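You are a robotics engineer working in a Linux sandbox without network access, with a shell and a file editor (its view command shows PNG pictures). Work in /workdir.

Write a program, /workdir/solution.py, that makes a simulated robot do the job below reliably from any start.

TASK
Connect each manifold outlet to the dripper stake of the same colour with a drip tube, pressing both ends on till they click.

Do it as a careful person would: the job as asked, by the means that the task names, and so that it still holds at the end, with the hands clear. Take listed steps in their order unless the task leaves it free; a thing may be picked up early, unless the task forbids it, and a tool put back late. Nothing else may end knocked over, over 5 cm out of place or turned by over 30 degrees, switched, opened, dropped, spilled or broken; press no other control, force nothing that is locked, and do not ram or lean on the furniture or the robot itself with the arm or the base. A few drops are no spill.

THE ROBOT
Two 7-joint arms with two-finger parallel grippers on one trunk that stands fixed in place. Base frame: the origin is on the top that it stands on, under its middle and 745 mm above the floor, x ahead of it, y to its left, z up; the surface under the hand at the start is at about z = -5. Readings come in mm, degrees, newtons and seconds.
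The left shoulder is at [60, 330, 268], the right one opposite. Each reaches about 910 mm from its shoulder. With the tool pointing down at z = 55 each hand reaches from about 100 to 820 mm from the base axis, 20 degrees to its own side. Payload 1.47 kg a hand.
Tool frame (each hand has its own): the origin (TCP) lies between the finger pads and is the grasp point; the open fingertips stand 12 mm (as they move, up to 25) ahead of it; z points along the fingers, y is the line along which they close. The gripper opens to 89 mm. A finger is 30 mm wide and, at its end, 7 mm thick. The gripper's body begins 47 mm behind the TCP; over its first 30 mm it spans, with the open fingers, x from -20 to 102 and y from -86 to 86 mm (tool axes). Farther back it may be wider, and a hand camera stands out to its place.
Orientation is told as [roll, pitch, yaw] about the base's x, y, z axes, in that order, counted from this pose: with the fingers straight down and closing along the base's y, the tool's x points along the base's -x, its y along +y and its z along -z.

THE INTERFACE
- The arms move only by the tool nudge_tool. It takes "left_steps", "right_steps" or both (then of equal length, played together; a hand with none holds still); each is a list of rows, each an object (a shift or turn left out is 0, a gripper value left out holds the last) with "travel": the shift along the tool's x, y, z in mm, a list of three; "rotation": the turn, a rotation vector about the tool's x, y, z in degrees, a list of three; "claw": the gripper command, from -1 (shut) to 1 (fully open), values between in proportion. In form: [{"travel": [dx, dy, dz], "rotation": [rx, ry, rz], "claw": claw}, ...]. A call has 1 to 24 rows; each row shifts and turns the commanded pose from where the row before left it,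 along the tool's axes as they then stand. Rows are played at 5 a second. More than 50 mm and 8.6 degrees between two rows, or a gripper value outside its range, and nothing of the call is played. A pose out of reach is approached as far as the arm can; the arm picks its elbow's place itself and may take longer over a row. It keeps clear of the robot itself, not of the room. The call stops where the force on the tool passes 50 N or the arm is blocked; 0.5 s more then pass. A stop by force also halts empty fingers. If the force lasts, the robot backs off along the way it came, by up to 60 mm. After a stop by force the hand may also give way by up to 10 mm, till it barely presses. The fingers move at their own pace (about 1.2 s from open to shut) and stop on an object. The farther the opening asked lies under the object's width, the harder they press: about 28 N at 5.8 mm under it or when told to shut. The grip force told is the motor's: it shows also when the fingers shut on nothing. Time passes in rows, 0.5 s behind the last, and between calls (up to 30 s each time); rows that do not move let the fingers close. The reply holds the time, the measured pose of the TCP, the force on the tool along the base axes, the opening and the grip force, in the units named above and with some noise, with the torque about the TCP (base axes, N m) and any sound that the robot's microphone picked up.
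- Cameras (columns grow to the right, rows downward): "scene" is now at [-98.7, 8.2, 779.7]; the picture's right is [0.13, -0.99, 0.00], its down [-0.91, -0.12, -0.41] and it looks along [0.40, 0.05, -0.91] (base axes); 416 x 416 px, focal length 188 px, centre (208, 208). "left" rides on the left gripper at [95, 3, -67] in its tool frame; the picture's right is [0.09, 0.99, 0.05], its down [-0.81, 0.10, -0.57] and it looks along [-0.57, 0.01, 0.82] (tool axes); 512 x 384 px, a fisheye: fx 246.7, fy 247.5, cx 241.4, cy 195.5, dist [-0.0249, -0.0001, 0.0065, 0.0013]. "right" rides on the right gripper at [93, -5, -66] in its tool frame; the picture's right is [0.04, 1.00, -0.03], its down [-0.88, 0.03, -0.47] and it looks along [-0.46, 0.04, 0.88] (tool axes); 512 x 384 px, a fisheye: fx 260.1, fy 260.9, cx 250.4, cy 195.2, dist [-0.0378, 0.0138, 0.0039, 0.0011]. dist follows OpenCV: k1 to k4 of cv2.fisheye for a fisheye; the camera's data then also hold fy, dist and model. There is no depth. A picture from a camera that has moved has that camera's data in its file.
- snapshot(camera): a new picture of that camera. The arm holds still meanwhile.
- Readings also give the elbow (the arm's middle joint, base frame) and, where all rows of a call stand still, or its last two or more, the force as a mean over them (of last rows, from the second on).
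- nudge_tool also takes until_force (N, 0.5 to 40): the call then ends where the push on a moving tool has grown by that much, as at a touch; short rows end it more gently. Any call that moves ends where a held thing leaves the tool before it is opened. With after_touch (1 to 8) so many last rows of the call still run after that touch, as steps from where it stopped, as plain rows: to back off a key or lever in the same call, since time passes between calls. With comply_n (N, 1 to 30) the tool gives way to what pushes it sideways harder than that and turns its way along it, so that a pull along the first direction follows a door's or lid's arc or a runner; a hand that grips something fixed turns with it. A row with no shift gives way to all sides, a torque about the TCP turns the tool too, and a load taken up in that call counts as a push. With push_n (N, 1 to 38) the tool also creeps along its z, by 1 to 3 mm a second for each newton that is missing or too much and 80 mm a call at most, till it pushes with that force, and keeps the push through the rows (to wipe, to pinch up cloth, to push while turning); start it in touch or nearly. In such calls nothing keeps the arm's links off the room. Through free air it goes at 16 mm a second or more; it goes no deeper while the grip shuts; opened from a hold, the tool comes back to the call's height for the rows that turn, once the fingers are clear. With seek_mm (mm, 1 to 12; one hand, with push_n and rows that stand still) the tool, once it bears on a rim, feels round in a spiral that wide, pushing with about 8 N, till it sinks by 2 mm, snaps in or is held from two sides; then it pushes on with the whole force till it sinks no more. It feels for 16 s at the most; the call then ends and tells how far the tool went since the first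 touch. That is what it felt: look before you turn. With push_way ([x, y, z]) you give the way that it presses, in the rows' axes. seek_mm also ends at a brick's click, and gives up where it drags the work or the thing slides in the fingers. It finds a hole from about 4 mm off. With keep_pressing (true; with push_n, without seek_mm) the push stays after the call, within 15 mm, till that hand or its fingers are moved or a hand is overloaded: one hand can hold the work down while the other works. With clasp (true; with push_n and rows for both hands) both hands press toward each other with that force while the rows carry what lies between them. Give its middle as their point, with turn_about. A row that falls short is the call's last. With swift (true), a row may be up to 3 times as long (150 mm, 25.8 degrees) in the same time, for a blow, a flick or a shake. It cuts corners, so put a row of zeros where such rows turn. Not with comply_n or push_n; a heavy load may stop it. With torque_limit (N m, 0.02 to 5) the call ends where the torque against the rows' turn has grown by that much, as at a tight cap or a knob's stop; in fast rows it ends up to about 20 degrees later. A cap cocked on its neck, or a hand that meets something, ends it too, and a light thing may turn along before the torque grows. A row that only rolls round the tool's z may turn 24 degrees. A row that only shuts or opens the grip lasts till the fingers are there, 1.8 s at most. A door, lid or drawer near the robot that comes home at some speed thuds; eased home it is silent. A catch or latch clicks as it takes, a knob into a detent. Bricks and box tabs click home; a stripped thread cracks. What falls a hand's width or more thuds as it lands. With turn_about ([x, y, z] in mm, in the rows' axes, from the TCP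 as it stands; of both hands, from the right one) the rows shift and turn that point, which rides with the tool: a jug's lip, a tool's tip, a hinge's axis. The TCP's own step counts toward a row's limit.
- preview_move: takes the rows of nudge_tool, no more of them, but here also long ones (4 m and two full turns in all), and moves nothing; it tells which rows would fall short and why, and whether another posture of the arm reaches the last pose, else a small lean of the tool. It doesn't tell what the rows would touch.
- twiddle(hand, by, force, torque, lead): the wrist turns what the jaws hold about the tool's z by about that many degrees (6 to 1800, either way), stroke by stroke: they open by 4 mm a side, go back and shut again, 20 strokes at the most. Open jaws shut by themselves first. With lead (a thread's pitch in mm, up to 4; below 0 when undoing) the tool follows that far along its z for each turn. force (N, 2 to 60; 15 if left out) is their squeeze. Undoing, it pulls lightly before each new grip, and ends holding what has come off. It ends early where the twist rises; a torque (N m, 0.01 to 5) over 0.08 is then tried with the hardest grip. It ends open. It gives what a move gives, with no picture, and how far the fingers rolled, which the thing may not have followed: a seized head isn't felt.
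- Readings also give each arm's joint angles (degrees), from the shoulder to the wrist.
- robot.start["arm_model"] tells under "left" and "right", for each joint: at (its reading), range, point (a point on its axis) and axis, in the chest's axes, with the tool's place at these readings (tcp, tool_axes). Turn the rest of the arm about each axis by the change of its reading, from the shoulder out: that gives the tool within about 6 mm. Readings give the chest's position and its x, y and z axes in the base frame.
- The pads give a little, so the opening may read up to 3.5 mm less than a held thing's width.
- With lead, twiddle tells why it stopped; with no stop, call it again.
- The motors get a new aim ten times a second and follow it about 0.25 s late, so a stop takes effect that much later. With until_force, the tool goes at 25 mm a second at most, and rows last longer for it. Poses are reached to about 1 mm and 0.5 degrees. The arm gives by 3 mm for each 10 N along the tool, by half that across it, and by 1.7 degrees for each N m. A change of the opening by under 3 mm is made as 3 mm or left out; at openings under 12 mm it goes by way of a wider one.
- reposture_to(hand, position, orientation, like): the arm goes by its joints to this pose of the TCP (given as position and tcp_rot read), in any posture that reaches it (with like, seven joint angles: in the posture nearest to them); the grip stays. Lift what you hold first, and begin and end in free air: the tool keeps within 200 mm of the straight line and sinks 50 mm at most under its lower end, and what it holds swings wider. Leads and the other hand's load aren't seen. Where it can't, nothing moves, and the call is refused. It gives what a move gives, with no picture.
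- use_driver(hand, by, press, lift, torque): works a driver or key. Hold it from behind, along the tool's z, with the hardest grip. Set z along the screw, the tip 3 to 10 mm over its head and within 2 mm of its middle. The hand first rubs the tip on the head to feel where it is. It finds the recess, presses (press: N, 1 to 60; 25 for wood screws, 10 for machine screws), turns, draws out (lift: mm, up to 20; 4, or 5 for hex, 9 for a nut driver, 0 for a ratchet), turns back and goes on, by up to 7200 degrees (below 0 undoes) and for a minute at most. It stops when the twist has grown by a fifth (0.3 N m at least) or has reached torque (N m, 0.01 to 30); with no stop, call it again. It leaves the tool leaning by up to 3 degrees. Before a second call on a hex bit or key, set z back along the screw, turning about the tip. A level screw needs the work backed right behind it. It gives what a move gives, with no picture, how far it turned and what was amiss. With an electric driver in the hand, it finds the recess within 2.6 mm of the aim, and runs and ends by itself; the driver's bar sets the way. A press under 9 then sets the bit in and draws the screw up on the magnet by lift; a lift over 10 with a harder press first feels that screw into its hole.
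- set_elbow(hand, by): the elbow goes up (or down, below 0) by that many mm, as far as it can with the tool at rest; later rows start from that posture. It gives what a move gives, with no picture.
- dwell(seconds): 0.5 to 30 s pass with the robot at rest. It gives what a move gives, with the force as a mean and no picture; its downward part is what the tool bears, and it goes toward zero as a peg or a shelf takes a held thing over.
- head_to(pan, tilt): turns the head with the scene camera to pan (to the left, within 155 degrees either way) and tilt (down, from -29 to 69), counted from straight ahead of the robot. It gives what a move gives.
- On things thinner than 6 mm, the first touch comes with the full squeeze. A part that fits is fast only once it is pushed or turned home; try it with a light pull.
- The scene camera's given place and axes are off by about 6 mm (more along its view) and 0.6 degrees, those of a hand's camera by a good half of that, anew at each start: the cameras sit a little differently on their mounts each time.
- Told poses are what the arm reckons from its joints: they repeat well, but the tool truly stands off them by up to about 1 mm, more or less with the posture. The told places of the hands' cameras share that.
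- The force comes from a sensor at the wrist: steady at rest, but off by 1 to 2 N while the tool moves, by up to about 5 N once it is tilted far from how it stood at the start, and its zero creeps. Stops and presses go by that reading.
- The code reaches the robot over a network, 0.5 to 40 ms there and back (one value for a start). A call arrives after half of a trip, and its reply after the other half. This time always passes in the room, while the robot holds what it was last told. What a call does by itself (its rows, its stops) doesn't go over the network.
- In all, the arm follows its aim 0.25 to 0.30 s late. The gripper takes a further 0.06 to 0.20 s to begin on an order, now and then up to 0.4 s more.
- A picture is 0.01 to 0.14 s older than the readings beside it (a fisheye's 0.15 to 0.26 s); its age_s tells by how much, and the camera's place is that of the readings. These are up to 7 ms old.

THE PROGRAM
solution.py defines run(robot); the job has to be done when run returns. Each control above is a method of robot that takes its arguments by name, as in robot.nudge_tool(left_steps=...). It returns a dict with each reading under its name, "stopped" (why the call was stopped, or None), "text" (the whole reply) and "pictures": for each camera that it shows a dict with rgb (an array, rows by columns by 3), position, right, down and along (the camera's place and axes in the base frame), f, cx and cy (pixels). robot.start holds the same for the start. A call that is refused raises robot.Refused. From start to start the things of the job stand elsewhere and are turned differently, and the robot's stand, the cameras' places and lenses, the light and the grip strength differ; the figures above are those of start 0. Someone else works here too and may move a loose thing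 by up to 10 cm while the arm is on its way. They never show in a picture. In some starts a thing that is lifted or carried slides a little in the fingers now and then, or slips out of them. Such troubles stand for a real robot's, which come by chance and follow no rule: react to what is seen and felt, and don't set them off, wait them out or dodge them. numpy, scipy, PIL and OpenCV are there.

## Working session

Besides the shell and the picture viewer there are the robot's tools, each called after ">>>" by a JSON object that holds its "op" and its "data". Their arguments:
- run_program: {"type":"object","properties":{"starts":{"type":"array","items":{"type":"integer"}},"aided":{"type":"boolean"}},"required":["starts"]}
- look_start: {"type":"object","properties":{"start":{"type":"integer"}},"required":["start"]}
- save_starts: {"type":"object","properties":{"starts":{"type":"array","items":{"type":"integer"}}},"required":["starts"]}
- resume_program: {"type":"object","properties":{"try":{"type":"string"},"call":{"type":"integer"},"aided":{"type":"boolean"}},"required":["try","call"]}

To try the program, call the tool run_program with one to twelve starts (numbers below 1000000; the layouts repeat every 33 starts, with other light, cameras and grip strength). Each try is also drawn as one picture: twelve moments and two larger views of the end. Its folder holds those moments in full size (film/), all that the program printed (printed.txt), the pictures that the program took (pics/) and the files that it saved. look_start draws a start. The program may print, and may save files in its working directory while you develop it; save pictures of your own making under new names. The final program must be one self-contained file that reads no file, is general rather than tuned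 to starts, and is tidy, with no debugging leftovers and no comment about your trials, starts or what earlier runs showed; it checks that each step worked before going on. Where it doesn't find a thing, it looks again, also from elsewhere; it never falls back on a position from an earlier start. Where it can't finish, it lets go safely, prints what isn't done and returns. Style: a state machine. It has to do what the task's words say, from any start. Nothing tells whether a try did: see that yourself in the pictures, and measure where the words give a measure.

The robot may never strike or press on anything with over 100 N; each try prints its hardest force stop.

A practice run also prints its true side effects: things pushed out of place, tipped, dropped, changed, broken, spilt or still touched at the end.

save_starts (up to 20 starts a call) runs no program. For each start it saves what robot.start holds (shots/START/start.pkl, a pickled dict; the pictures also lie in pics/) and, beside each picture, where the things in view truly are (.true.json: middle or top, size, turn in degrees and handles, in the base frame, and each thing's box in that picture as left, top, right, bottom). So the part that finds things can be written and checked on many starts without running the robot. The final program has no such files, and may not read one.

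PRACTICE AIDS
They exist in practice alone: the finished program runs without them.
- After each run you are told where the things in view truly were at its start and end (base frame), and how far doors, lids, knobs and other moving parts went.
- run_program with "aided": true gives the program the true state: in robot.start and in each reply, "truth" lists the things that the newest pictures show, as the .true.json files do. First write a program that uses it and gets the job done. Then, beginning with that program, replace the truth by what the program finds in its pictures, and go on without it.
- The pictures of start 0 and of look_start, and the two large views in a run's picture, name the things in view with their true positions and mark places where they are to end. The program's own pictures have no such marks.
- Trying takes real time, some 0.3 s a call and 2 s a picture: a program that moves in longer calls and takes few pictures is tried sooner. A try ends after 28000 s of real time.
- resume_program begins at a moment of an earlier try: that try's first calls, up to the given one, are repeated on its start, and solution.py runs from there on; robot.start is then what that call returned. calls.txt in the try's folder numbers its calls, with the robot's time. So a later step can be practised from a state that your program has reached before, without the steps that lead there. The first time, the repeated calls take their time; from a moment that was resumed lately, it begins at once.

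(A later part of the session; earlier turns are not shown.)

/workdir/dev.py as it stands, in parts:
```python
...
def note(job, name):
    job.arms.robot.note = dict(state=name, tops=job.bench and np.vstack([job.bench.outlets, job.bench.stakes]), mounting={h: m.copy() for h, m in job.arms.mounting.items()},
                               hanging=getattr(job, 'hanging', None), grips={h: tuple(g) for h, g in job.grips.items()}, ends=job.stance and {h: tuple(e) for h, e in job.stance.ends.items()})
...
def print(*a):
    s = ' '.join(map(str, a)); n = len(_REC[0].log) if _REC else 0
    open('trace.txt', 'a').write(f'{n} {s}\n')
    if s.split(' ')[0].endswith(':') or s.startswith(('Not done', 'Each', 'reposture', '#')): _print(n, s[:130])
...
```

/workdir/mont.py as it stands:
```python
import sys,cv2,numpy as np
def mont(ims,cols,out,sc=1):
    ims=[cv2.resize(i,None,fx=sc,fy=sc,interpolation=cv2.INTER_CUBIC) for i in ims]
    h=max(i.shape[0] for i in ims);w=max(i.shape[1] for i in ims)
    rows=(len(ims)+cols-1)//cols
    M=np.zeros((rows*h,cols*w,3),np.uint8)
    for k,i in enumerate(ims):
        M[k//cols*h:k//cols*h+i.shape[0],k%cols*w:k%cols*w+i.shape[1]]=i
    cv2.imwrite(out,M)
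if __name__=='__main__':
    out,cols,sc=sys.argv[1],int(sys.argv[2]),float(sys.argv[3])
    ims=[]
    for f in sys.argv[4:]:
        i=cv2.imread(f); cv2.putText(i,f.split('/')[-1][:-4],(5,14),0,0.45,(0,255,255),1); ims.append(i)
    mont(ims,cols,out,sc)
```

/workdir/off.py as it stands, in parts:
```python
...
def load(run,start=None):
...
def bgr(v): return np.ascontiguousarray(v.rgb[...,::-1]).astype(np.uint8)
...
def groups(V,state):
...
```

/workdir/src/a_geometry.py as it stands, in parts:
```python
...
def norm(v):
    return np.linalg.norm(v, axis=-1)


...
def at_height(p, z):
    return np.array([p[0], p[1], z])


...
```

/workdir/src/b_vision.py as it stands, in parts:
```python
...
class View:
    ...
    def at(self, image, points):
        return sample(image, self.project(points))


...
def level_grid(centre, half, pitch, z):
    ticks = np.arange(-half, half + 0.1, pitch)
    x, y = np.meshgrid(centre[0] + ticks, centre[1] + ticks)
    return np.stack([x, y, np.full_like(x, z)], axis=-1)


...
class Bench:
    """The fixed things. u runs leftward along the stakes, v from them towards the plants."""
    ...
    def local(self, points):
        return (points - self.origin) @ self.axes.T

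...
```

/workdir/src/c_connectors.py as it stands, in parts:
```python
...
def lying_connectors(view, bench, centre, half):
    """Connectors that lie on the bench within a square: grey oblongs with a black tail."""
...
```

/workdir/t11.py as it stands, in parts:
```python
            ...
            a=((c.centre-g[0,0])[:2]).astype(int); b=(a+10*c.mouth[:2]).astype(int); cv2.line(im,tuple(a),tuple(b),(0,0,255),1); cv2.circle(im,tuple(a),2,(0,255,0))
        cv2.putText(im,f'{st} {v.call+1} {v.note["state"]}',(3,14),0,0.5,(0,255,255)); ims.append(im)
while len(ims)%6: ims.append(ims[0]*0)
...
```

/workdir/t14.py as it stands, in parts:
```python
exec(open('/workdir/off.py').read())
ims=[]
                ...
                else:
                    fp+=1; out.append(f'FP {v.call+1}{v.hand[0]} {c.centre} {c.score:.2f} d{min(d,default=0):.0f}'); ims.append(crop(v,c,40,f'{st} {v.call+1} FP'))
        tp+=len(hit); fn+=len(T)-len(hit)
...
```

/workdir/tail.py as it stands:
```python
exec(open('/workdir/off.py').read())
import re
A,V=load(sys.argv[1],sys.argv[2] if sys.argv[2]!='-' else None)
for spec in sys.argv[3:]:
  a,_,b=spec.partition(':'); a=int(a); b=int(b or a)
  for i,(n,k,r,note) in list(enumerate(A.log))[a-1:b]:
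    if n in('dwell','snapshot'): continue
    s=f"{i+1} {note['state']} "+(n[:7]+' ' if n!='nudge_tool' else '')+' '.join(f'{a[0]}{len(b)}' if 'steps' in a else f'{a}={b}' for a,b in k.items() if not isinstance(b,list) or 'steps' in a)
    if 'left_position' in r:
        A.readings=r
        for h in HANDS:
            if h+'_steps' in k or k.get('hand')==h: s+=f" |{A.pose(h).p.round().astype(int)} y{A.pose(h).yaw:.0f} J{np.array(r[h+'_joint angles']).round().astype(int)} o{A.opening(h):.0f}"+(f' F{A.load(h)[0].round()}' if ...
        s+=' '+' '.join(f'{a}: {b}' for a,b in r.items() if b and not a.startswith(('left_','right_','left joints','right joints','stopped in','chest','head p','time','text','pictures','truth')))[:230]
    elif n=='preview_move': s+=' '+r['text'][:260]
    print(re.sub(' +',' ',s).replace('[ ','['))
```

>>> {"op": "run_program", "data": {"starts": [5,10,13,16,6,11,19,4], "aided": true}}

```text
start 5: the program ran to its end; ended at 1892 s after 1403 calls; force stops 0; side effects: none; picture: runs/026_start5/film.png
truly, at the start (base frame, mm): drip tube middle [230.0, 257.0, 5.0]; tube connector middle [130.0, 251.0, 5.0], turned -88.0 degrees; tube connector middle [200.0, 162.0, 5.0], turned 154.0 degrees; drip tube middle [257.0, 281.0, 1.0]; tube connector middle [299.0, 216.0, 5.0], turned 35.0 degrees; tube connector middle [322.0, 218.0, 5.0], turned 46.0 degrees; drip tube middle [598.0, 180.0, 3.0]; tube connector middle [571.0, 100.0, 5.0], turned 164.0 degrees; tube connector middle [540.0, 125.0, 6.0], turned 155.0 degrees; drip tube middle [255.0, -396.0, 1.0]; tube connector middle [244.0, -307.0, 5.0], turned 170.0 degrees; tube connector middle [291.0, -318.0, 5.0], turned -5.0 degrees; drip tube middle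 [419.0, -371.0, 1.0]; tube connector middle [336.0, -357.0, 5.0], turned -132.0 degrees; tube connector middle [390.0, -269.0, 5.0], turned 19.0 degrees
truly, at the end (base frame, mm): drip tube middle [302.0, 18.0, 162.0]; tube connector middle [248.0, 15.0, 71.0], turned -104.0 degrees; tube connector middle [368.0, -32.0, 112.0], turned -63.0 degrees; drip tube middle [304.0, -137.0, 166.0]; tube connector middle [373.0, -181.0, 112.0], turned 85.0 degrees; tube connector middle [251.0, -84.0, 71.0], turned 93.0 degrees; drip tube middle [293.0, 51.0, 169.0]; tube connector middle [365.0, 44.0, 112.0], turned 105.0 degrees; tube connector middle [247.0, 65.0, 71.0], turned 177.0 degrees; drip tube middle [297.0, -133.0, 167.0]; tube connector middle [253.0, -134.0, 71.0], turned -99.0 degrees; tube connector middle [370.0, -106.0, 112.0], turned -113.0 degrees; drip tube middle [308.0, 33.0, 159.0]; tube connector middle [250.0, -34.0, 72.0], turned -113.0 degrees; tube connector middle [364.0, 119.0, 112.0], turned -90.0 degrees; white daisy plant middle [652.0, 502.0, 156.0], turned 2.0 degrees
295 take: the hanging connector is not to be seen
312 take: the hanging connector is not to be seen
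442 take: the left hand has lost its connector
646 grasp: the tube is not where it was seen
685 grasp: the tube is not where it was seen
714 grasp: the fingers met something above the bench
742 grasp: the tube is not where it was seen
771 grasp: the fingers met something above the bench
831 grasp: the tube is not where it was seen
860 grasp: the fingers met something above the bench
1070 grasp: the fingers met something above the bench
1162 grasp: the tube is not where it was seen
1189 grasp: the tube is not where it was seen
1403 Each outlet is connected to its stake.
calls 1403 real 2958 cpu 51

start 10: the program ran to its end; ended at 945 s after 805 calls; force stops 0; side effects: none; picture: runs/026_start10/film.png
truly, at the start (base frame, mm): drip tube middle [169.0, 11.0, -5.0]; tube connector middle [122.0, -73.0, 0.0], turned -13.0 degrees; tube connector middle [216.0, -71.0, 0.0], turned -170.0 degrees; drip tube middle [237.0, 151.0, -5.0]; tube connector middle [229.0, 55.0, 0.0], turned 11.0 degrees; tube connector middle [310.0, 95.0, 0.0], turned -149.0 degrees; drip tube middle [444.0, 67.0, -5.0]; tube connector middle [444.0, -30.0, 0.0], turned 19.0 degrees; tube connector middle [533.0, 26.0, 0.0], turned -131.0 degrees; drip tube middle [103.0, -586.0, -5.0]; tube connector middle [91.0, -492.0, 0.0], turned 171.0 degrees; tube connector middle [177.0, -526.0, 0.0], turned -38.0 degrees; drip tube middle [318.0, -641.0, -5.0]; tube connector middle [310.0, -556.0, 0.0], turned 125.0 degrees; tube connector middle [354.0, -561.0, 0.0], turned -5.0 degrees
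truly, at the end (base frame, mm): drip tube middle [262.0, -359.0, 164.0]; tube connector middle [327.0, -337.0, 106.0], turned 128.0 degrees; tube connector middle [209.0, -362.0, 65.0], turned 167.0 degrees; drip tube middle [260.0, -357.0, 160.0]; tube connector middle [327.0, -412.0, 106.0], turned 91.0 degrees; tube connector middle [209.0, -311.0, 65.0], turned 19.0 degrees; drip tube middle [269.0, -219.0, 162.0]; tube connector middle [212.0, -211.0, 65.0], turned -143.0 degrees; tube connector middle [328.0, -262.0, 106.0], turned -69.0 degrees; drip tube middle [265.0, -186.0, 153.0]; tube connector middle [330.0, -113.0, 106.0], turned 107.0 degrees; tube connector middle [209.0, -261.0, 66.0], turned 33.0 degrees; drip tube middle [260.0, -154.0, 160.0]; tube connector middle [329.0, -187.0, 106.0], turned 81.0 degrees; tube connector middle [211.0, -161.0, 65.0], turned 13.0 degrees; white daisy plant middle [633.0, 259.0, 151.0], turned -1.0 degrees
203 release: stopped in row 3 (left hand): the arm was blocked (arm near the other arm); the commanded pose is now the measured one
207 recover: stopped in row 2 (left hand): the arm was blocked (arm near the other arm); the commanded pose is now the measured one
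211 recover: stopped in row 2 (left hand): the arm was blocked (arm near the other arm); the commanded pose is now the measured one
215 recover: stopped in row 2 (left hand): the arm was blocked (arm near the other arm); the commanded pose is now the measured one
219 recover: stopped in row 2 (left hand): the arm was blocked (arm near the other arm); the commanded pose is now the measured one
223 recover: stopped in row 2 (left hand): the arm was blocked (arm near the other arm); the commanded pose is now the measured one
227 recover: stopped in row 2 (left hand): the arm was blocked (arm near the other arm); the commanded pose is now the measured one
231 recover: stopped in row 2 (left hand): the arm was blocked (arm near the other arm); the commanded pose is now the measured one
235 recover: stopped in row 2 (left hand): the arm was blocked (arm near the other arm); the commanded pose is now the measured one
239 recover: stopped in row 2 (left hand): the arm was blocked (arm near the other arm); the commanded pose is now the measured one
437 bring: the left hand fell short of [ 326. -255.  169.]
449 bring: the left hand fell short of [ 326. -255.  169.]
546 take: the hanging connector is not to be seen
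805 Each outlet is connected to its stake.
calls 805 real 2123 cpu 34

start 13: the program ran to its end; ended at 1059 s after 758 calls; force stops 0; side effects: none; picture: runs/026_start13/film.png
truly, at the start (base frame, mm): drip tube middle [208.0, 452.0, -2.0]; tube connector middle [148.0, 379.0, 2.0], turned -12.0 degrees; tube connector middle [235.0, 361.0, 2.0], turned 172.0 degrees; drip tube middle [354.0, 433.0, 2.0]; tube connector middle [352.0, 351.0, 3.0], turned -148.0 degrees; tube connector middle [372.0, 354.0, 2.0], turned -164.0 degrees; drip tube middle [434.0, 421.0, -2.0]; tube connector middle [459.0, 338.0, 2.0], turned 95.0 degrees; tube connector middle [496.0, 359.0, 2.0], turned -152.0 degrees; drip tube middle [202.0, -220.0, -2.0]; tube connector middle [207.0, -131.0, 2.0], turned 150.0 degrees; tube connector middle [256.0, -151.0, 2.0], turned 152.0 degrees; drip tube middle [354.0, -253.0, -2.0]; tube connector middle [326.0, -161.0, 2.0], turned 8.0 degrees; tube connector middle [418.0, -185.0, 2.0], turned -25.0 degrees; white daisy plant middle [719.0, 578.0, 153.0], turned -8.0 degrees
truly, at the end (base frame, mm): drip tube middle [293.0, 206.0, 163.0]; tube connector middle [249.0, 213.0, 67.0], turned -32.0 degrees; tube connector middle [362.0, 173.0, 108.0], turned -69.0 degrees; drip tube middle [276.0, 5.0, 156.0]; tube connector middle [332.0, -51.0, 108.0], turned 120.0 degrees; tube connector middle [229.0, 64.0, 66.0], turned -117.0 degrees; drip tube middle [299.0, 179.0, 156.0]; tube connector middle [236.0, 113.0, 67.0], turned -87.0 degrees; tube connector middle [373.0, 246.0, 108.0], turned -74.0 degrees; drip tube middle [267.0, 3.0, 161.0]; tube connector middle [222.0, 15.0, 67.0],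 turned -109.0 degrees; tube connector middle [343.0, 24.0, 107.0], turned -122.0 degrees; drip tube middle [300.0, 156.0, 159.0]; tube connector middle [353.0, 98.0, 107.0], turned 74.0 degrees; tube connector middle [243.0, 163.0, 67.0], turned 102.0 degrees; lobelia plant middle [581.0, -469.0, 114.0], turned -8.0 degrees
568 take: the hanging connector is not to be seen
585 take: the hanging connector is not to be seen
602 take: the hanging connector is not to be seen
654 take: the right hand has lost its connector
681 take: the right hand has lost its connector
758 Each outlet is connected to its stake.
calls 758 real 2115 cpu 38

start 16: the program ran to its end; ended at 930 s after 704 calls; force stops 0; side effects: none; picture: runs/026_start16/film.png
truly, at the start (base frame, mm): drip tube middle [246.0, 183.0, 3.0]; tube connector middle [194.0, 103.0, 8.0], turned -19.0 degrees; tube connector middle [276.0, 95.0, 8.0], turned 180.0 degrees; drip tube middle [422.0, 196.0, 3.0]; tube connector middle [345.0, 156.0, 8.0], turned -27.0 degrees; tube connector middle [405.0, 99.0, 8.0], turned 148.0 degrees; drip tube middle [512.0, 93.0, 3.0]; tube connector middle [516.0, 4.0, 8.0], turned 23.0 degrees; tube connector middle [574.0, 25.0, 8.0], turned -153.0 degrees; drip tube middle [133.0, -507.0, 3.0]; tube connector middle [121.0, -416.0, 8.0], turned 171.0 degrees; tube connector middle [170.0, -431.0, 8.0], turned -177.0 degrees; drip tube middle [280.0, -492.0, 3.0]; tube connector middle [246.0, -415.0, 8.0], turned 9.0 degrees; tube connector middle [274.0, -405.0, 8.0], turned -165.0 degrees; white daisy plant middle [696.0, 334.0, 159.0], turned -6.0 degrees
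truly, at the end (base frame, mm): drip tube middle [265.0, -251.0, 174.0]; tube connector middle [337.0, -233.0, 116.0], turned 94.0 degrees; tube connector middle [218.0, -245.0, 74.0], turned 48.0 degrees; drip tube middle [282.0, -131.0, 174.0]; tube connector middle [345.0, -158.0, 116.0], turned 77.0 degrees; tube connector middle [233.0, -96.0, 74.0], turned 59.0 degrees; drip tube middle [282.0, -47.0, 171.0]; tube connector middle [237.0, -46.0, 74.0], turned -102.0 degrees; tube connector middle [352.0, -83.0, 117.0], turned -74.0 degrees; drip tube middle [271.0, -247.0, 171.0]; tube connector middle [223.0, -196.0, 74.0], turned -152.0 degrees; tube connector middle [330.0, -307.0, 116.0], turned -116.0 degrees; drip tube middle [285.0, -76.0, 164.0]; tube connector middle [359.0, -8.0, 117.0], turned 112.0 degrees; tube connector middle [228.0, -146.0, 74.0], turned 72.0 degrees; lobelia plant middle [591.0, -717.0, 119.0], turned -6.0 degrees
169 reposture refused right
703 Each outlet is connected to its stake.
calls 703 real 1838 cpu 28

start 6: the program ran to its end; ended at 951 s after 700 calls; force stops 0; side effects: none; picture: runs/026_start6/film.png
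truly, at the start (base frame, mm): drip tube middle [151.0, 539.0, 3.0]; tube connector middle [98.0, 460.0, 7.0], turned -17.0 degrees; tube connector middle [189.0, 451.0, 7.0], turned -174.0 degrees; drip tube middle [343.0, 570.0, 5.0]; tube connector middle [347.0, 489.0, 8.0], turned -20.0 degrees; tube connector middle [307.0, 492.0, 7.0], turned -19.0 degrees; drip tube middle [498.0, 468.0, 3.0]; tube connector middle [414.0, 453.0, 7.0], turned 112.0 degrees; tube connector middle [424.0, 423.0, 7.0], turned 60.0 degrees; drip tube middle [198.0, -301.0, 3.0]; tube connector middle [222.0, -220.0, 7.0], turned -29.0 degrees; tube connector middle [262.0, -238.0, 7.0], turned 139.0 degrees; drip tube middle [525.0, -91.0, 3.0]; tube connector middle [466.0, -25.0, 7.0], turned -158.0 degrees; tube connector middle [526.0, 1.0, 7.0], turned 18.0 degrees
truly, at the end (base frame, mm): drip tube middle [286.0, 221.0, 171.0]; tube connector middle [241.0, 228.0, 73.0], turned -37.0 degrees; tube connector middle [356.0, 194.0, 114.0], turned -66.0 degrees; drip tube middle [297.0, 188.0, 164.0]; tube connector middle [363.0, 268.0, 115.0], turned 85.0 degrees; tube connector middle [233.0, 129.0, 73.0], turned 92.0 degrees; drip tube middle [286.0, 36.0, 168.0]; tube connector middle [228.0, 79.0, 73.0], turned 156.0 degrees; tube connector middle [338.0, -30.0, 114.0], turned -136.0 degrees; drip tube middle [274.0, 23.0, 171.0]; tube connector middle [224.0, 29.0, 73.0], turned -57.0 degrees; tube connector middle [344.0, 44.0, 114.0], turned -94.0 degrees; drip tube middle [286.0, 166.0, 166.0]; tube connector middle [237.0, 179.0, 73.0], turned -57.0 degrees; tube connector middle [350.0, 120.0, 114.0], turned -119.0 degrees; lobelia plant middle [606.0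, -436.0, 119.0], turned -5.0 degrees
406 take: the hanging connector is not to be seen
602 take: the hanging connector is not to be seen
700 Each outlet is connected to its stake.
calls 700 real 1875 cpu 32

start 11: the program ran to its end; ended at 967 s after 725 calls; force stops 0; side effects: none; picture: runs/026_start11/film.png
truly, at the start (base frame, mm): drip tube middle [122.0, 522.0, -3.0]; tube connector middle [121.0, 434.0, 1.0], turned 29.0 degrees; tube connector middle [163.0, 445.0, 1.0], turned 177.0 degrees; drip tube middle [305.0, 583.0, -3.0]; tube connector middle [301.0, 498.0, 1.0], turned 27.0 degrees; tube connector middle [352.0, 506.0, 1.0], turned -168.0 degrees; drip tube middle [552.0, 434.0, -3.0]; tube connector middle [604.0, 365.0, 1.0], turned -155.0 degrees; tube connector middle [624.0, 387.0, 1.0], turned 54.0 degrees; drip tube middle [139.0, -101.0, -3.0]; tube connector middle [140.0, -8.0, 1.0], turned 160.0 degrees; tube connector middle [217.0, -54.0, 1.0], turned -55.0 degrees; drip tube middle [314.0, -117.0, -3.0]; tube connector middle [330.0, -25.0, 1.0], turned -1.0 degrees; tube connector middle [398.0, -89.0, 1.0], turned -68.0 degrees
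truly, at the end (base frame, mm): drip tube middle [298.0, 291.0, 153.0]; tube connector middle [235.0, 227.0, 66.0], turned -99.0 degrees; tube connector middle [368.0, 364.0, 107.0], turned -121.0 degrees; drip tube middle [285.0, 234.0, 160.0]; tube connector middle [352.0, 215.0, 107.0], turned 75.0 degrees; tube connector middle [241.0, 277.0, 66.0], turned 161.0 degrees; drip tube middle [276.0, 136.0, 166.0]; tube connector middle [226.0, 127.0, 66.0], turned -73.0 degrees; tube connector middle [345.0, 140.0, 107.0], turned -115.0 degrees; drip tube middle [272.0, 118.0, 160.0]; tube connector middle [230.0, 177.0, 67.0], turned -44.0 degrees; tube connector middle [338.0, 66.0, 107.0], turned -117.0 degrees; drip tube middle [285.0, 309.0, 163.0]; tube connector middle [246.0, 326.0, 67.0], turned -153.0 degrees; tube connector middle [360.0, 289.0, 107.0], turned -152.0 degrees; lobelia plant middle [599.0, -344.0, 112.0], turned -6.0 degrees
316 grasp: the jaws missed the tube
338 grasp: the fingers met something above the bench
725 Each outlet is connected to its stake.
calls 725 real 1934 cpu 33

start 19: the program ran to its end; ended at 783 s after 599 calls; force stops 0; side effects: none; picture: runs/026_start19/film.png
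truly, at the start (base frame, mm): drip tube middle [217.0, 235.0, 1.0]; tube connector middle [134.0, 179.0, 5.0], turned -39.0 degrees; tube connector middle [242.0, 140.0, 5.0], turned 175.0 degrees; drip tube middle [367.0, 219.0, 1.0]; tube connector middle [312.0, 145.0, 5.0], turned -19.0 degrees; tube connector middle [382.0, 129.0, 5.0], turned 171.0 degrees; drip tube middle [420.0, 226.0, 3.0]; tube connector middle [408.0, 137.0, 6.0], turned -6.0 degrees; tube connector middle [462.0, 148.0, 5.0], turned 11.0 degrees; drip tube middle [259.0, -405.0, 1.0]; tube connector middle [247.0, -321.0, 5.0], turned -3.0 degrees; tube connector middle [294.0, -323.0, 5.0], turned -4.0 degrees; drip tube middle [476.0, -408.0, 1.0]; tube connector middle [394.0, -393.0, 5.0], turned 64.0 degrees; tube connector middle [404.0, -355.0, 5.0], turned 73.0 degrees
truly, at the end (base frame, mm): drip tube middle [313.0, -58.0, 164.0]; tube connector middle [255.0, -55.0, 71.0], turned -106.0 degrees; tube connector middle [373.0, -106.0, 113.0], turned -66.0 degrees; drip tube middle [298.0, -15.0, 169.0]; tube connector middle [373.0, -31.0, 113.0], turned 98.0 degrees; tube connector middle [256.0, -5.0, 71.0], turned 73.0 degrees; drip tube middle [309.0, -29.0, 161.0]; tube connector middle [255.0, -104.0, 71.0], turned -102.0 degrees; tube connector middle [374.0, 44.0, 112.0], turned -66.0 degrees; drip tube middle [300.0, -196.0, 170.0]; tube connector middle [253.0, -204.0, 71.0], turned -149.0 degrees; tube connector middle [372.0, -181.0, 113.0], turned -115.0 degrees; drip tube middle [312.0, -191.0, 166.0]; tube connector middle [371.0, -255.0, 112.0], turned 84.0 degrees; tube connector middle [254.0, -155.0, 71.0], turned 51.0 degrees; lobelia plant middle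 [668.0, -640.0, 117.0], turned -1.0 degrees
599 Each outlet is connected to its stake.
calls 599 real 1617 cpu 27

start 4: the program ran to its end; ended at 787 s after 598 calls; force stops 0; side effects: none; picture: runs/026_start4/film.png
truly, at the start (base frame, mm): drip tube middle [301.0, 396.0, -1.0]; tube connector middle [274.0, 313.0, 3.0], turned 0.0 degrees; tube connector middle [319.0, 310.0, 3.0], turned 175.0 degrees; drip tube middle [370.0, 355.0, -1.0]; tube connector middle [339.0, 256.0, 3.0], turned -7.0 degrees; tube connector middle [457.0, 306.0, 3.0], turned -138.0 degrees; drip tube middle [688.0, 247.0, -1.0]; tube connector middle [600.0, 204.0, 3.0], turned -41.0 degrees; tube connector middle [683.0, 151.0, 3.0], turned 154.0 degrees; drip tube middle [334.0, -353.0, -1.0]; tube connector middle [241.0, -320.0, 3.0], turned -124.0 degrees; tube connector middle [320.0, -261.0, 3.0], turned 29.0 degrees; drip tube middle [442.0, -362.0, -1.0]; tube connector middle [404.0, -272.0, 3.0], turned -175.0 degrees; tube connector middle [485.0, -285.0, 3.0], turned 1.0 degrees
truly, at the end (base frame, mm): drip tube middle [323.0, 85.0, 158.0]; tube connector middle [262.0, 16.0, 68.0], turned -101.0 degrees; tube connector middle [391.0, 157.0, 110.0], turned -67.0 degrees; drip tube middle [317.0, 64.0, 160.0]; tube connector middle [266.0, 66.0, 68.0], turned -91.0 degrees; tube connector middle [379.0, 8.0, 110.0], turned -68.0 degrees; drip tube middle [313.0, 101.0, 166.0]; tube connector middle [385.0, 82.0, 109.0], turned 93.0 degrees; tube connector middle [270.0, 115.0, 68.0], turned 86.0 degrees; drip tube middle [307.0, -84.0, 164.0]; tube connector middle [258.0, -34.0, 68.0], turned -101.0 degrees; tube connector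 middle [368.0, -142.0, 109.0], turned -118.0 degrees; drip tube middle [299.0, -82.0, 166.0]; tube connector middle [254.0, -84.0, 68.0], turned -124.0 degrees; tube connector middle [374.0, -67.0, 110.0], turned -124.0 degrees; lobelia plant middle [639.0, -546.0, 115.0], turned -4.0 degrees
598 Each outlet is connected to its stake.
calls 598 real 1608 cpu 27
```

```bash
cd /workdir && ls runs/026_start5; awk '$1>=600' runs/026_start5/trace.txt | grep -v plan | cut -c1-150 | head -80
```

```text
calls.txt
film
film.png
log.pkl
pics
printed.txt
solution.py
trace.txt
602 pick left [561.7 155.2  -0.1] 2.8 79 0.0 20.0 -16 err[-46.4 -89.6  -7.1] dtilt -10
606   touch 1.1 opening 4.3
613 back left 160 0
630 seen 0 0 picks 0
642 seen 1 2 picks 78
646 grasp: the tube is not where it was seen
649 back left 160 0
653 back right 160 10
669 seen 0 0 picks 0
681 seen 1 3 picks 90
685 grasp: the tube is not where it was seen
688 back left 160 0
692 back right 160 10
708 seen 1 3 picks 90
712 pick left [593.2 259.    5.3] 8.2 -81 -18.0 38.0 -3 err[ 1.   0.1 -1.7] dtilt -11
714 grasp: the fingers met something above the bench
717 back left 160 18
722 back right 160 10
738 seen 1 3 picks 90
742 grasp: the tube is not where it was seen
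745 back left 160 18
749 back right 160 10
765 seen 1 5 picks 126
769 pick left [571.6 253.3   5.3] 8.2 118 0.0 38.0 22 err[-0.4 -3.2  0.3] dtilt 0
771 grasp: the fingers met something above the bench
774 back left 160 0
779 back right 160 10
795 seen 2 10 picks 116
799 pick left [590.9 158.   -0.1] 2.8 98 18.0 20.0 -18 err[  -1.5 -100.9   -7.1] dtilt -9
803   touch 1.0 opening 4.0
810 back left 160 18
827 seen 1 0 picks 63
831 grasp: the tube is not where it was seen
834 back left 160 18
838 back right 160 10
854 seen 1 0 picks 66
858 pick left [571.9 256.4   5.3] 8.2 -70 0.0 38.0 6 err[-2.6  2.7  0.3] dtilt 0
860 grasp: the fingers met something above the bench
863 back left 160 0
868 back right 160 10
876 seen 2 9 picks 108
880 pick left [593.1 141.5  -0.1] 2.8 100 18.0 20.0 -20 err[  -1.4 -113.4   -7.1] dtilt -9
884   touch 1.0 opening 4.0
891 back left 160 18
900 seen 2 6 picks 62
904 pick left [625.6 160.8  -0.1] 2.8 101 18.0 20.0 -22 err[  12.4 -104.1   -7.1] dtilt -10
908   touch 0.8 opening 4.0
915 back left 160 18
932 seen 0 0 picks 0
944 seen 0 0 picks 0
956 seen 2 15 picks 158
960 pick left [557.2 184.6  -0.1] 2.8 69 0.0 20.0 -11 err[-17.3 -75.1  -6.1] dtilt -5
964   touch 1.0 opening 4.0
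971 back left 160 0
988 seen 0 0 picks 0
1000 seen 2 16 picks 178
1004 pick left [633.1 152.8  -0.1] 2.8 109 18.0 20.0 -22 err[ 35.3 -86.1  -5.1] dtilt -1
1008   touch 1.0 opening 4.0
1015 back left 160 18
1032 seen 2 5 picks 60
1036 pick left [590.6 127.2  -0.1] 2.8 83 0.0 20.0 -30 err[ -17.  -108.8   -6.1] dtilt -9
1040   touch 1.0 opening 4.0
1047 back left 160 0
1064 seen 1 6 picks 110
1068 pick left [586.4 265.2   5.3] 8.2 80 0.0 38.0 24 err[-1.3 -4.7 -0.7] dtilt -4
1070 grasp: the fingers met something above the bench
1073 back left 160 0
1078 back right 160 10
1094 seen 2 14 picks 144
1098 pick left [563.9 196.7  -0.1] 2.8 64 0.0 20.0 -15 err[-23.8 -73.9  -6.1] dtilt -5
1102   touch 1.0 opening 4.0
1109 back left 160 0
1126 seen 2 15 picks 168
1130 pick left [626.5 167.8  -0.1] 2.8 119 18.0 20.0 -22 err[ 33.  -69.8  -5.1] dtilt -1
1134   touch 1.1 opening 4.0
1141 back left 160 18
1158 seen 1 3 picks 102
1162 grasp: the tube is not where it was seen
1165 back left 160 0
1169 back right 160 10
```

```bash
cd /workdir && awk '$1>=150 && $1<=262' runs/026_start10/trace.txt | cut -c1-140 | grep -v "recover: stop"; python3 tail.py 26 10 172:182 196:207 240:256 | cut -c1-220
```

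```text
150     refit 0.43 err[0.4 0.3 1.2] dtilt 0
156      held 15.5 n,y,m[-0.9  0.3  0.9] tilt 22/22
164 over left 102 n,y,m[-0.7  0.8  0.8] tilt 0/2
166 over right 115 n,y,m[ 0.9 -0.6  2.2] tilt 0/0
171 seat right 10.5 6.9 [-0.2 -1.3] 6 
179 press right 12/6.9/2 20/5.8/2 16/2.6/2 snap -13/2.2/1 6/2.2/2 -7/2.4/1 0/2.4/1 -4/2.4/1
184 seat left 8.8 6.3 [-0.8  0.3] 7 
200 press left 4/6.2/0 6/6.2/1 9/6.2/1 11/6.2/1 14/5.9/1 16/5.6/1 18/5.2/2 21/4.7/2 19/0.3/2 snap 12/0.3/1 10/0.5/3 7/0.6/0 3/0.5/2 1/0.5/2 
202 back left 160 47
203 release: stopped in row 3 (left hand): the arm was blocked (arm near the other arm); the commanded pose is now the measured one
206 back left 160 47
210 back left 160 47
214 back left 160 47
218 back left 160 47
222 back left 160 47
226 back left 160 47
230 back left 160 47
234 back left 160 47
238 back left 160 47
242 back left 160 47
248 back left 160 10
250 back right 160 46
261 joined 4 {'click': 1}
172 press r1 |[206 -304 87] y-247 J[55 -33 13 178 -29 70 -30] o16 F[2. -4. 13.] 
173 press r1 |[206 -304 86] y-247 J[55 -32 14 178 -29 70 -29] o16 F[2. -6. 20.] 
174 press r1 |[206 -304 83] y-247 J[55 -32 13 178 -30 69 -29] o16 F[3. -4. 16.] heard: snap
175 press r1 |[206 -305 83] y-247 J[55 -34 12 179 -29 68 -30] o16 F[-0. 8. -13.] 
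176 press r1 |[206 -304 83] y-247 J[55 -32 13 178 -30 68 -29] o16 F[-2. -2. 6.] 
177 press r1 |[206 -304 83] y-247 J[55 -34 12 179 -29 68 -30] o16 F[3. 2. -7.] 
178 press r1 |[206 -304 83] y-247 J[55 -34 12 179 -29 68 -30] o16 
179 press r1 |[206 -304 83] y-247 J[55 -34 12 179 -29 68 -30] o16 F[1. 1. -4.] 
180 seat l1 |[324 -405 140] y-259 J[63 46 10 86 13 4 156] o16 
181 seat l1 |[325 -403 140] y-259 J[63 46 10 86 13 4 156] o16 
182 seat l1 |[326 -405 140] y-259 J[63 47 10 85 13 5 156] o16 
196 press l1 |[325 -405 122] y-259 J[72 48 1 82 41 6 134] o16 F[-1. 6. 7.] 
197 press l1 |[325 -403 122] y-259 J[67 48 8 84 38 1 133] o16 F[1. 0. 3.] 
198 press l1 |[325 -404 122] y-259 J[67 48 8 84 38 1 133] o16 
199 press l1 |[325 -404 122] y-259 J[68 48 7 84 38 2 134] o16 F[-0. 4. -1.] 
200 press l1 |[325 -404 122] y-259 J[68 48 7 84 38 2 134] o16 F[1. 1. -3.] 
201 release l1 |[325 -404 124] y-259 J[67 48 8 84 38 1 133] o32 
202 release preview l2 every row is in reach
203 release l9 |[324 -392 138] y-259 J[61 45 13 91 19 -2 148] o32 stopped: stopped in row 3 (left hand): the arm was blocked (arm near the other arm); the commanded pose is now the measured one stops so far: 1
205 recover l1 |[324 -392 136] y-259 J[61 45 13 91 19 -2 148] o32 stops so far: 1
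206 recover preview l2 every row is in reach
207 recover l9 |[324 -390 140] y-259 J[61 44 13 91 20 -2 148] o32 stopped: stopped in row 2 (left hand): the arm was blocked (arm near the other arm); the commanded pose is now the measured one stops so far: 2
241 recover l1 |[322 -388 136] y-259 J[61 44 13 92 21 -2 147] o32 stops so far: 10
242 recover preview l2 every row is in reach
243 recover l9 |[298 -272 244] y-259 J[40 15 32 120 23 0 146] o32 stops so far: 10
244 recover l2 |[298 -272 314] y-259 J[42 8 27 116 20 11 151] o32 stops so far: 10
245 recover l1 |[298 -272 313] y-259 J[42 8 28 116 21 11 151] o32 stops so far: 10
246 recover repostu hand=left |[390 150 313] y0 J[33 -27 -1 131 -6 68 34] o32 stops so far: 10
247 release l1 |[390 150 312] y0 J[33 -27 -1 131 -6 68 34] o32 stops so far: 10
248 release preview l2 every row is in reach
249 release r1 |[206 -304 83] y-247 J[55 -33 13 179 -29 68 -30] o32 stops so far: 10
250 release preview r2 every row is in reach
251 release r9 |[159 -200 194] y-247 J[63 -30 21 154 -15 93 -30] o32 stops so far: 10
252 release r11 until_force=4.0 |[159 -199 247] y-247 J[63 -34 20 148 -16 102 -35] o32 stops so far: 10
253 release r2 |[159 -200 312] y-247 J[63 -36 19 139 -18 112 -40] o32 stops so far: 10
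254 release r1 |[159 -199 312] y-247 J[62 -36 19 138 -18 112 -40] o32 stops so far: 10
255 release repostu hand=right |[390 -612 313] y0 J[-49 -15 5 120 9 67 -48] o32 stops so far: 10
256 release l1 |[390 150 312] y0 J[33 -27 -1 131 -6 68 34] o32 stops so far: 10
```

```bash
cd /workdir && awk '($1>=1160 && $1<1330) || ($1>=270 && $1<=470)' runs/026_start5/trace.txt | grep -v "plan\|back \|seat\|press\|over" | cut -c1-130; cat > t15.py <<'E'
exec(open('/workdir/off.py').read())
A,V=load(sys.argv[1],sys.argv[2]); B=Bench(V[-1].note['tops']); ims=[]
for c in map(int,sys.argv[3:]):
    v=[v for v in V if v.call<c][-1]; p=at_height(v.tool.p,B.z+6)
    g=level_grid(p,90,0.75,p[2]); im=np.ascontiguousarray(v.at(v.rgb,g)[...,::-1]).astype(np.uint8)
    for k in lying_connectors(v,B,p,80.0):
        a=((k.centre-g[0,0])[:2]/.75).astype(int); b=(a+14*k.mouth[:2]).astype(int); cv2.line(im,tuple(a),tuple(b),(0,0,255),1); cv2.circle(im,tuple(a),2,(0,255,0))
    cv2.putText(im,f'{v.call+1} {v.note["state"]}',(3,14),0,0.5,(0,255,255)); ims.append(im)
    print(v.call+1,[(np.round(t['centre']).tolist(),t.get('turn'),t.get('tilt')) for t in v.truth or [] if t['name']=='tube connector' and t['centre'][2]<40 and norm(np.array(t['centre'])-p)<200])
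while len(ims)%5: ims.append(ims[0]*0)
cv2.imwrite('v/a.png',np.vstack([np.hstack(ims[i:i+5]) for i in range(0,len(ims),5)]))
E
python3 t15.py 26 5 602 646 685 712 769 831 858 1068 1162 1189
```

```text
272 joined 2 {'click': 1}
276 seen 6 28 picks 417
280 pick left [570.1  97.2   5.3] 8.2 -101 -18.0 38.0 34 err[0.3 1.  0.3] dtilt 0
284   touch 0.0 opening 16.3
295 hang l S [ 67.3 -71.1  78.8] [-31.8  17.  -93.3] 0.06 err[ -72.2   -6.5 -117.4] dtilt -69
295 take: the hanging connector is not to be seen
312 hang l S [-57.8 -25.3  71.5] [ 87.5  25.8 -41.1] 0.07 err[-83.1 -57.1 -50.8] dtilt 28
312 take: the hanging connector is not to be seen
329 hang l S [-43.   34.   98.2] [-23.7  42.7 -87.3] 0.41 err[-0.  -0.2 -0.3] dtilt -1
333     refit 0.15 err[-0.  -0.6 -0.5] dtilt -0
341      held 16.1 n,y,m[-0.3 -0.1 -1.6] tilt 30/30
354 hang r MO [42.1 19.4 -1.9] [ 16.7 -19.5 -96.7] 0.38 err[-0.2 -1.   0. ] dtilt -1
358     refit 0.38 err[-0.2 -1.1  0. ] dtilt 1
364      held 16.3 n,y,m[ 0.9  0.4 -0.2] tilt 17/17
410 joined 1 {'click': 1}
414 seen 4 23 picks 279
418 pick right [ 330.9 -353.2    5.3] 8.2 -41 0.0 38.0 28 err[-2.2  1.2  0.3] dtilt 0
422   touch -0.1 opening 16.1
432 hang r O [-19.3 -43.7   5.5] [-18.6  -9.  -97.8] 0.35 err[-0.  -0.7  0.5] dtilt 2
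436     refit 0.33 err[-0.3 -0.8  0.2] dtilt 2
442      held 0.0 n,y,m[-40.5  15.   14.8] tilt 12/15
442 take: the left hand has lost its connector
459 hang r O [-23.1  -3.2   6.2] [-19.9   3.3 -97.9] 0.37 err[-1.   1.6  2.3] dtilt 1
463     refit 0.34 err[-0.7  0.3  0.7] dtilt 1
470      held 16.1 n,y,m[-0.9 -0.3  1.1] tilt 12/11
1162 grasp: the tube is not where it was seen
1185 seen 1 3 picks 102
1189 grasp: the tube is not where it was seen
1204 seen 2 16 picks 178
1208 pick left [552.4 128.9  -0.1] 2.8 87 0.0 20.0 -16 err[-22.1 -98.   -6.1] dtilt -6
1212   touch 1.1 opening 4.0
1228 seen 2 13 picks 134
1232 pick left [589.4 179.2  -0.1] 2.8 88 0.0 20.0 -14 err[  4.2 -76.8  -6.1] dtilt -7
1236   touch 1.1 opening 4.0
1260 seen 0 0 picks 0
1272 seen 2 16 picks 212
1276 pick left [603.2 235.2   5.3] 8.2 110 18.0 25.0 10 err[ 0.7 -4.5  0.3] dtilt -1
1280   touch 0.7 opening 16.1
1290 hang l O [ 26.1 -24.7  11.6] [ 38.5  -5.8 -92.1] 0.27 err[ 0.3 -1.2  0.4] dtilt 1
1294     refit 0.25 err[-0.8 -0.1 -0.5] dtilt -0
1302      held 16.3 n,y,m[-1.  -0.7 -0.1] tilt 22/22
1314 hang r MS [ 4.8 13.1  7.5] [-27.7  16.3 -94.7] 0.34 err[-1.  -0.7  0.3] dtilt -1
1318     refit 0.31 err[-0.7 -1.2 -0.1] dtilt -1
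1324      held 16.1 n,y,m[ 1.5 -0.2 -0.7] tilt 19/20
602 [([607.0, 241.0, 7.0], None, 100), ([590.0, 252.0, 5.0], None, 90)]
646 [([593.0, 255.0, 7.0], None, 101), ([574.0, 253.0, 5.0], None, 90)]
685 [([593.0, 255.0, 7.0], None, 101), ([574.0, 253.0, 5.0], None, 90)]
712 [([593.0, 255.0, 7.0], None, 101), ([574.0, 253.0, 5.0], None, 90)]
769 [([593.0, 255.0, 7.0], None, 100), ([574.0, 253.0, 5.0], None, 90)]
831 [([595.0, 251.0, 7.0], None, 101), ([576.0, 250.0, 5.0], None, 90)]
858 [([595.0, 251.0, 7.0], None, 101), ([576.0, 250.0, 5.0], None, 90)]
1068 [([587.0, 266.0, 6.0], None, 94), ([604.0, 271.0, 5.0], None, 93)]
1162 [([574.0, 223.0, 6.0], None, 96), ([591.0, 227.0, 5.0], None, 92)]
1189 [([574.0, 223.0, 6.0], None, 96), ([591.0, 227.0, 5.0], None, 92)]
```

View /workdir/v/a.png

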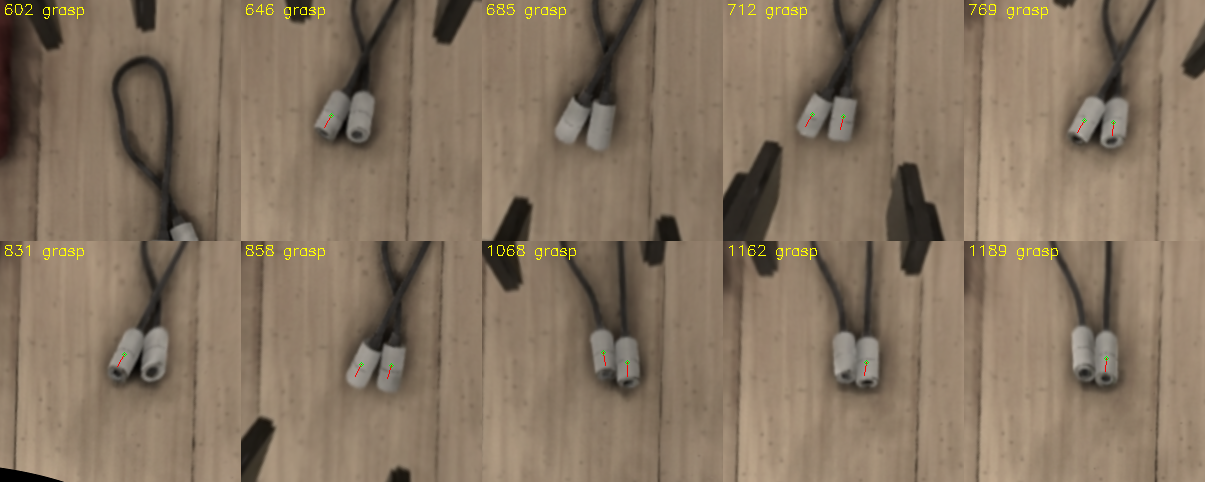

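```bash
cd /workdir && F='plan\|back \|seat\|press\|over'; awk '$1>=500' runs/026_start13/trace.txt | grep -v "$F" | cut -c1-130; echo; awk '$1>=300 && $1<=400' runs/026_start11/trace.txt | grep -v "$F" | cut -c1-130; echo; grep -B3 -A3 "take:" runs/026_start6/trace.txt | cut -c1-130;  python3 tail.py 26 10 434:464 | cut -c1-330 | grep bring; python3 t15.py 26 11 312 336
```

```text
500   touch 1.4 opening 4.4
517 seen 3 18 picks 202
521 pick right [587.  121.9  -3.4] 2.8 87 -18.0 20.0 -8 err[ -8.3 -85.   -5.4] dtilt -4
525   touch 1.1 opening 4.4
550 seen 2 0 picks 106
554 pick right [ 487.7 -232.2    2. ] 8.2 -118 0.0 38.0 30 err[ 0.9  2.2 -0. ] dtilt 0
558   touch 0.3 opening 15.5
568 hang r S [-62.8  33.5  85.5] [-91.2  33.  -24.5] 0.07 err[ 62.8 -10.3 -97.7] dtilt 10
568 take: the hanging connector is not to be seen
585 hang r S [33.7 -6.3 84. ] [ 96.5 -26.2   0.7] 0.04 err[ 21.1  84.8 -68.3] dtilt 41
585 take: the hanging connector is not to be seen
602 hang r S [ 93.2 -55.   68. ] [-84.2 -30.4 -44.5] 0.06 err[-46.3 161.2 -73.4] dtilt 20
602 take: the hanging connector is not to be seen
619 hang r S [ -9.5 -53.1 104.3] [-25.  -46.  -85.2] 0.41 err[-0.4  0.7  1.5] dtilt -0
623     refit 0.46 err[0.3 0.4 0.9] dtilt -0
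629      held 15.5 n,y,m[0.2 0.2 0.7] tilt 31/32
642 hang l MO [ 53.  -12.8  56. ] [ -8.9 -30.8 -94.7] 0.34 err[0.4 1.  0.6] dtilt 1
646     refit 0.39 err[ 0.3 -0.1  1.7] dtilt 2
654      held 0.0 n,y,m[-22.7  21.7  41.8] tilt 20/23
654 take: the right hand has lost its connector
671 hang l MO [ 59.8 -27.9  33.3] [-13.7 -34.3 -92.9] 0.1 err[ 0.5 -1.1  1.8] dtilt 1
675     refit 0.07 err[2.7 2.2 3.8] dtilt -0
681      held 4.0 n,y,m[-17.3  -1.3  71.3] tilt 22/16
681 take: the right hand has lost its connector
698 hang l MO [ 63.2 -43.5  -1.5] [  5.8 -40.8 -91.1] 0.53 err[ 1.6 -1.5  2.9] dtilt -1
702     refit 0.34 err[ 0.8 -0.5  0.3] dtilt -0
710      held 15.5 n,y,m[-0.9 -0.3 -0.4] tilt 25/24
758 joined 4 {'click': 1}
758 Each outlet is connected to its stake.

304 joined 2 {'click': 1}
308 seen 1 6 picks 71
312 pick left [605.3 363.2   1.6] 8.2 -43 -18.0 38.0 41 err[-1.9  0.7  0.6] dtilt 0
316   touch 7.7 opening 0.0
316 grasp: the jaws missed the tube
332 seen 1 7 picks 77
336 pick left [604.2 365.2   1.6] 8.2 -40 0.0 38.0 30 err[-3.   2.6  0.6] dtilt 0
338 grasp: the fingers met something above the bench
362 seen 2 13 picks 222
366 pick left [165.  436.5   1.6] 8.2 101 18.0 38.0 39 err[ 1.2 -4.6  0.6] dtilt 0
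370   touch -0.2 opening 16.0
382 hang l S [-44.5   9.3  -0.6] [ -0.8  38.4 -92.3] 0.35 err[-0.2 -0.2  0.5] dtilt 1
386     refit 0.22 err[-1.1 -0.4  2.4] dtilt 0
393      held 16.0 n,y,m[-0.3 -0.6  3.4] tilt 22/23

392 pick right [ 262.  -237.3    8.8] 8.2 55 0.0 25.0 43 err[-2.3 -2.6  1.8] dtilt 0
396   touch -0.0 opening 16.3
406 hang r S [14.4 16.9 50.2] [-47.5  21.5 -85.3] 0.07 err[-22.   12.7  49.3] dtilt 8
406 take: the hanging connector is not to be seen
409 back left 160 45
423 hang r S [23.7 32.7 -1.3] [-14.2  38.2 -91.3] 0.31 err[-0.3  0.3  2. ] dtilt 1
427     refit 0.28 err[0.2 0.  1.1] dtilt 1
--
588 pick right [ 555.5 -219.7    8.8] 8.2 70 0.0 38.0 46 err[-1.  -1.9  1.8] dtilt 0
592   touch -1.0 opening 16.1
602 hang r S [42.2 -2.2 91.2] [ 83.3 -47.9 -27.6] 0.08 err[-40.5  71.5 -44.1] dtilt 34
602 take: the hanging connector is not to be seen
605 back left 160 45
619 hang r S [ 19.7  48.2 105.2] [  5.   50.9 -85.9] 0.65 err[-0.8 -0.7  0.2] dtilt -1
623     refit 0.67 err[-0.6 -1.4  0.4] dtilt 1
436 bring preview l6 r6 every row is in reach
437 bring l21 r21 |[325 -255 239] y-253 J[57 13 12 120 28 3 147] o16 |[207 -204 250] y-231 J[4 -88 59 155 17 89 -107] o16 right hand out of reach, approached as far as the arm can: row 17 (row 17: the arm would meet the other arm; short by 19.0 mm and 0.0 degrees) stops so far: 10
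441 bring preview l4 r4 right hand would fall short: row 3 (row 3: the arm would meet the robot's body; short by 51.0 mm and 0.0 degrees; another posture of the arm reaches the last pose)
442 bring preview l4 r4 right hand would fall short: row 3 (row 3: the arm would meet the robot's body; short by 51.0 mm and 0.0 degrees; another posture of the arm reaches the last pose)
443 bring preview l4 r4 right hand would fall short: row 3 (row 3: the arm would meet the robot's body; short by 52.0 mm and 0.0 degrees; another posture of the arm reaches the last pose)
444 bring preview l4 r4 right hand would fall short: row 3 (row 3: the arm would meet the robot's body; short by 133.0 mm and 0.0 degrees; another posture of the arm reaches the last pose)
445 bring preview l4 r4 right hand would fall short: row 3 (row 3: the arm would meet the robot's body; short by 134.0 mm and 0.0 degrees; another posture of the arm reaches the last pose)
446 bring preview l4 r4 right hand would fall short: row 3 (row 3: the arm would meet the robot's body; short by 134.0 mm and 0.0 degrees; another posture of the arm reaches the last pose)
447 bring preview l4 r4 right hand would fall short: row 3 (row 3: the arm would meet the other arm; short by 71.0 mm and 0.0 degrees; another posture of the arm reaches the last pose)
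448 bring preview l4 r4 every row is in reach
449 bring l13 r13 |[326 -254 186] y-253 J[41 20 24 124 0 -6 169] o16 |[208 -204 171] y-246 J[-2 -81 74 156 26 87 -91] o16 right hand out of reach, approached as far as the arm can: row 12 (row 12: the arm would meet the other arm; short by 18.0 mm and 0.0 degrees) stops so far: 10
453 bring preview l4 r4 every row is in reach
454 bring l15 r15 |[325 -255 168] y-258 J[30 25 36 123 1 -7 159] o16 |[206 -206 127] y-231 J[13 -81 81 165 34 77 -94] o16 stops so far: 10
455 bring l3 r3 |[327 -254 145] y-259 J[30 29 36 123 0 -10 157] o16 |[206 -205 103] y-231 J[14 -64 81 167 25 66 -80] o16 stops so far: 10
312 [([604.0, 365.0, 1.0], None, 90), ([624.0, 387.0, 1.0], None, 90)]
336 [([604.0, 365.0, 1.0], None, 90), ([625.0, 389.0, 1.0], None, 90)]
```

View /workdir/v/a.png

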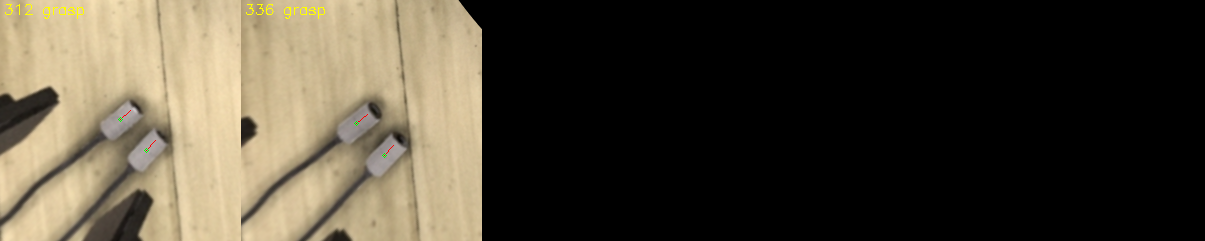

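```bash
cd /workdir && cat > t16.py <<'E'
exec(open('/workdir/off.py').read())
ims=[]; run=sys.argv[1]
for spec in sys.argv[2:]:
    st,*calls=spec.split(':'); A,V=load(run,st); B=Bench(V[-1].note['tops'])
    for c in map(int,calls):
        G=[G for G in groups(V,'take') if G[0].call<c][-1]; H=G[0].note['hanging']
        T=[t for v in G[:2] for t in v.truth or [] if t['name']=='tube connector' and norm(np.array(t['centre'])-H)<260 and t['centre'][2]>90 and B.local(np.array(t['centre']))[1]>60]
        print(st,c,sorted({(tuple((B.local(np.array(t['centre']))-B.local(H)).round(-1).astype(int).tolist()),round(t.get('tilt',0),-1)) for t in T}))
        for v in G[:2]:
            im=bgr(v)[:330,70:430]; im=cv2.resize(im,None,fx=.62,fy=.62,interpolation=cv2.INTER_AREA); cv2.putText(im,f'{st} {v.call+1}',(3,14),0,0.5,(0,255,255)); ims.append(im)
while len(ims)%6: ims.append(ims[0]*0)
cv2.imwrite('v/a.png',np.vstack([np.hstack(ims[i:i+6]) for i in range(0,len(ims),6)]))
E
python3 t16.py 26 13:568:585:602:619:642:671 6:406:602:619 5:295:312 10:546
```

```text
13 568 [((-70, 0, 200), 90), ((-60, -30, 180), 70)]
13 585 [((-60, -20, 150), 50), ((-60, 40, 200), 90)]
13 602 [((-60, 10, 140), 40), ((-20, 70, 200), 90)]
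13 619 [((-70, 0, 200), 90), ((-10, -50, 110), 30)]
13 642 [((0, -70, 170), 70), ((50, -10, 60), 20)]
13 671 [((-10, -70, 170), 70), ((60, -30, 40), 20)]
6 406 [((-80, 0, 200), 90), ((-70, 0, 200), 90), ((10, 30, 0), 20), ((10, 40, 0), 20)]
6 602 [((-70, 0, 200), 90), ((-30, 50, 140), 40)]
6 619 [((-60, 40, 200), 90), ((20, 50, 110), 30)]
5 295 [((50, 40, 160), 60), ((70, 0, 200), 90)]
5 312 [((-10, 60, 120), 40), ((60, 40, 200), 90)]
10 546 [((0, -10, 10), 20), ((70, 0, 180), 70)]
```

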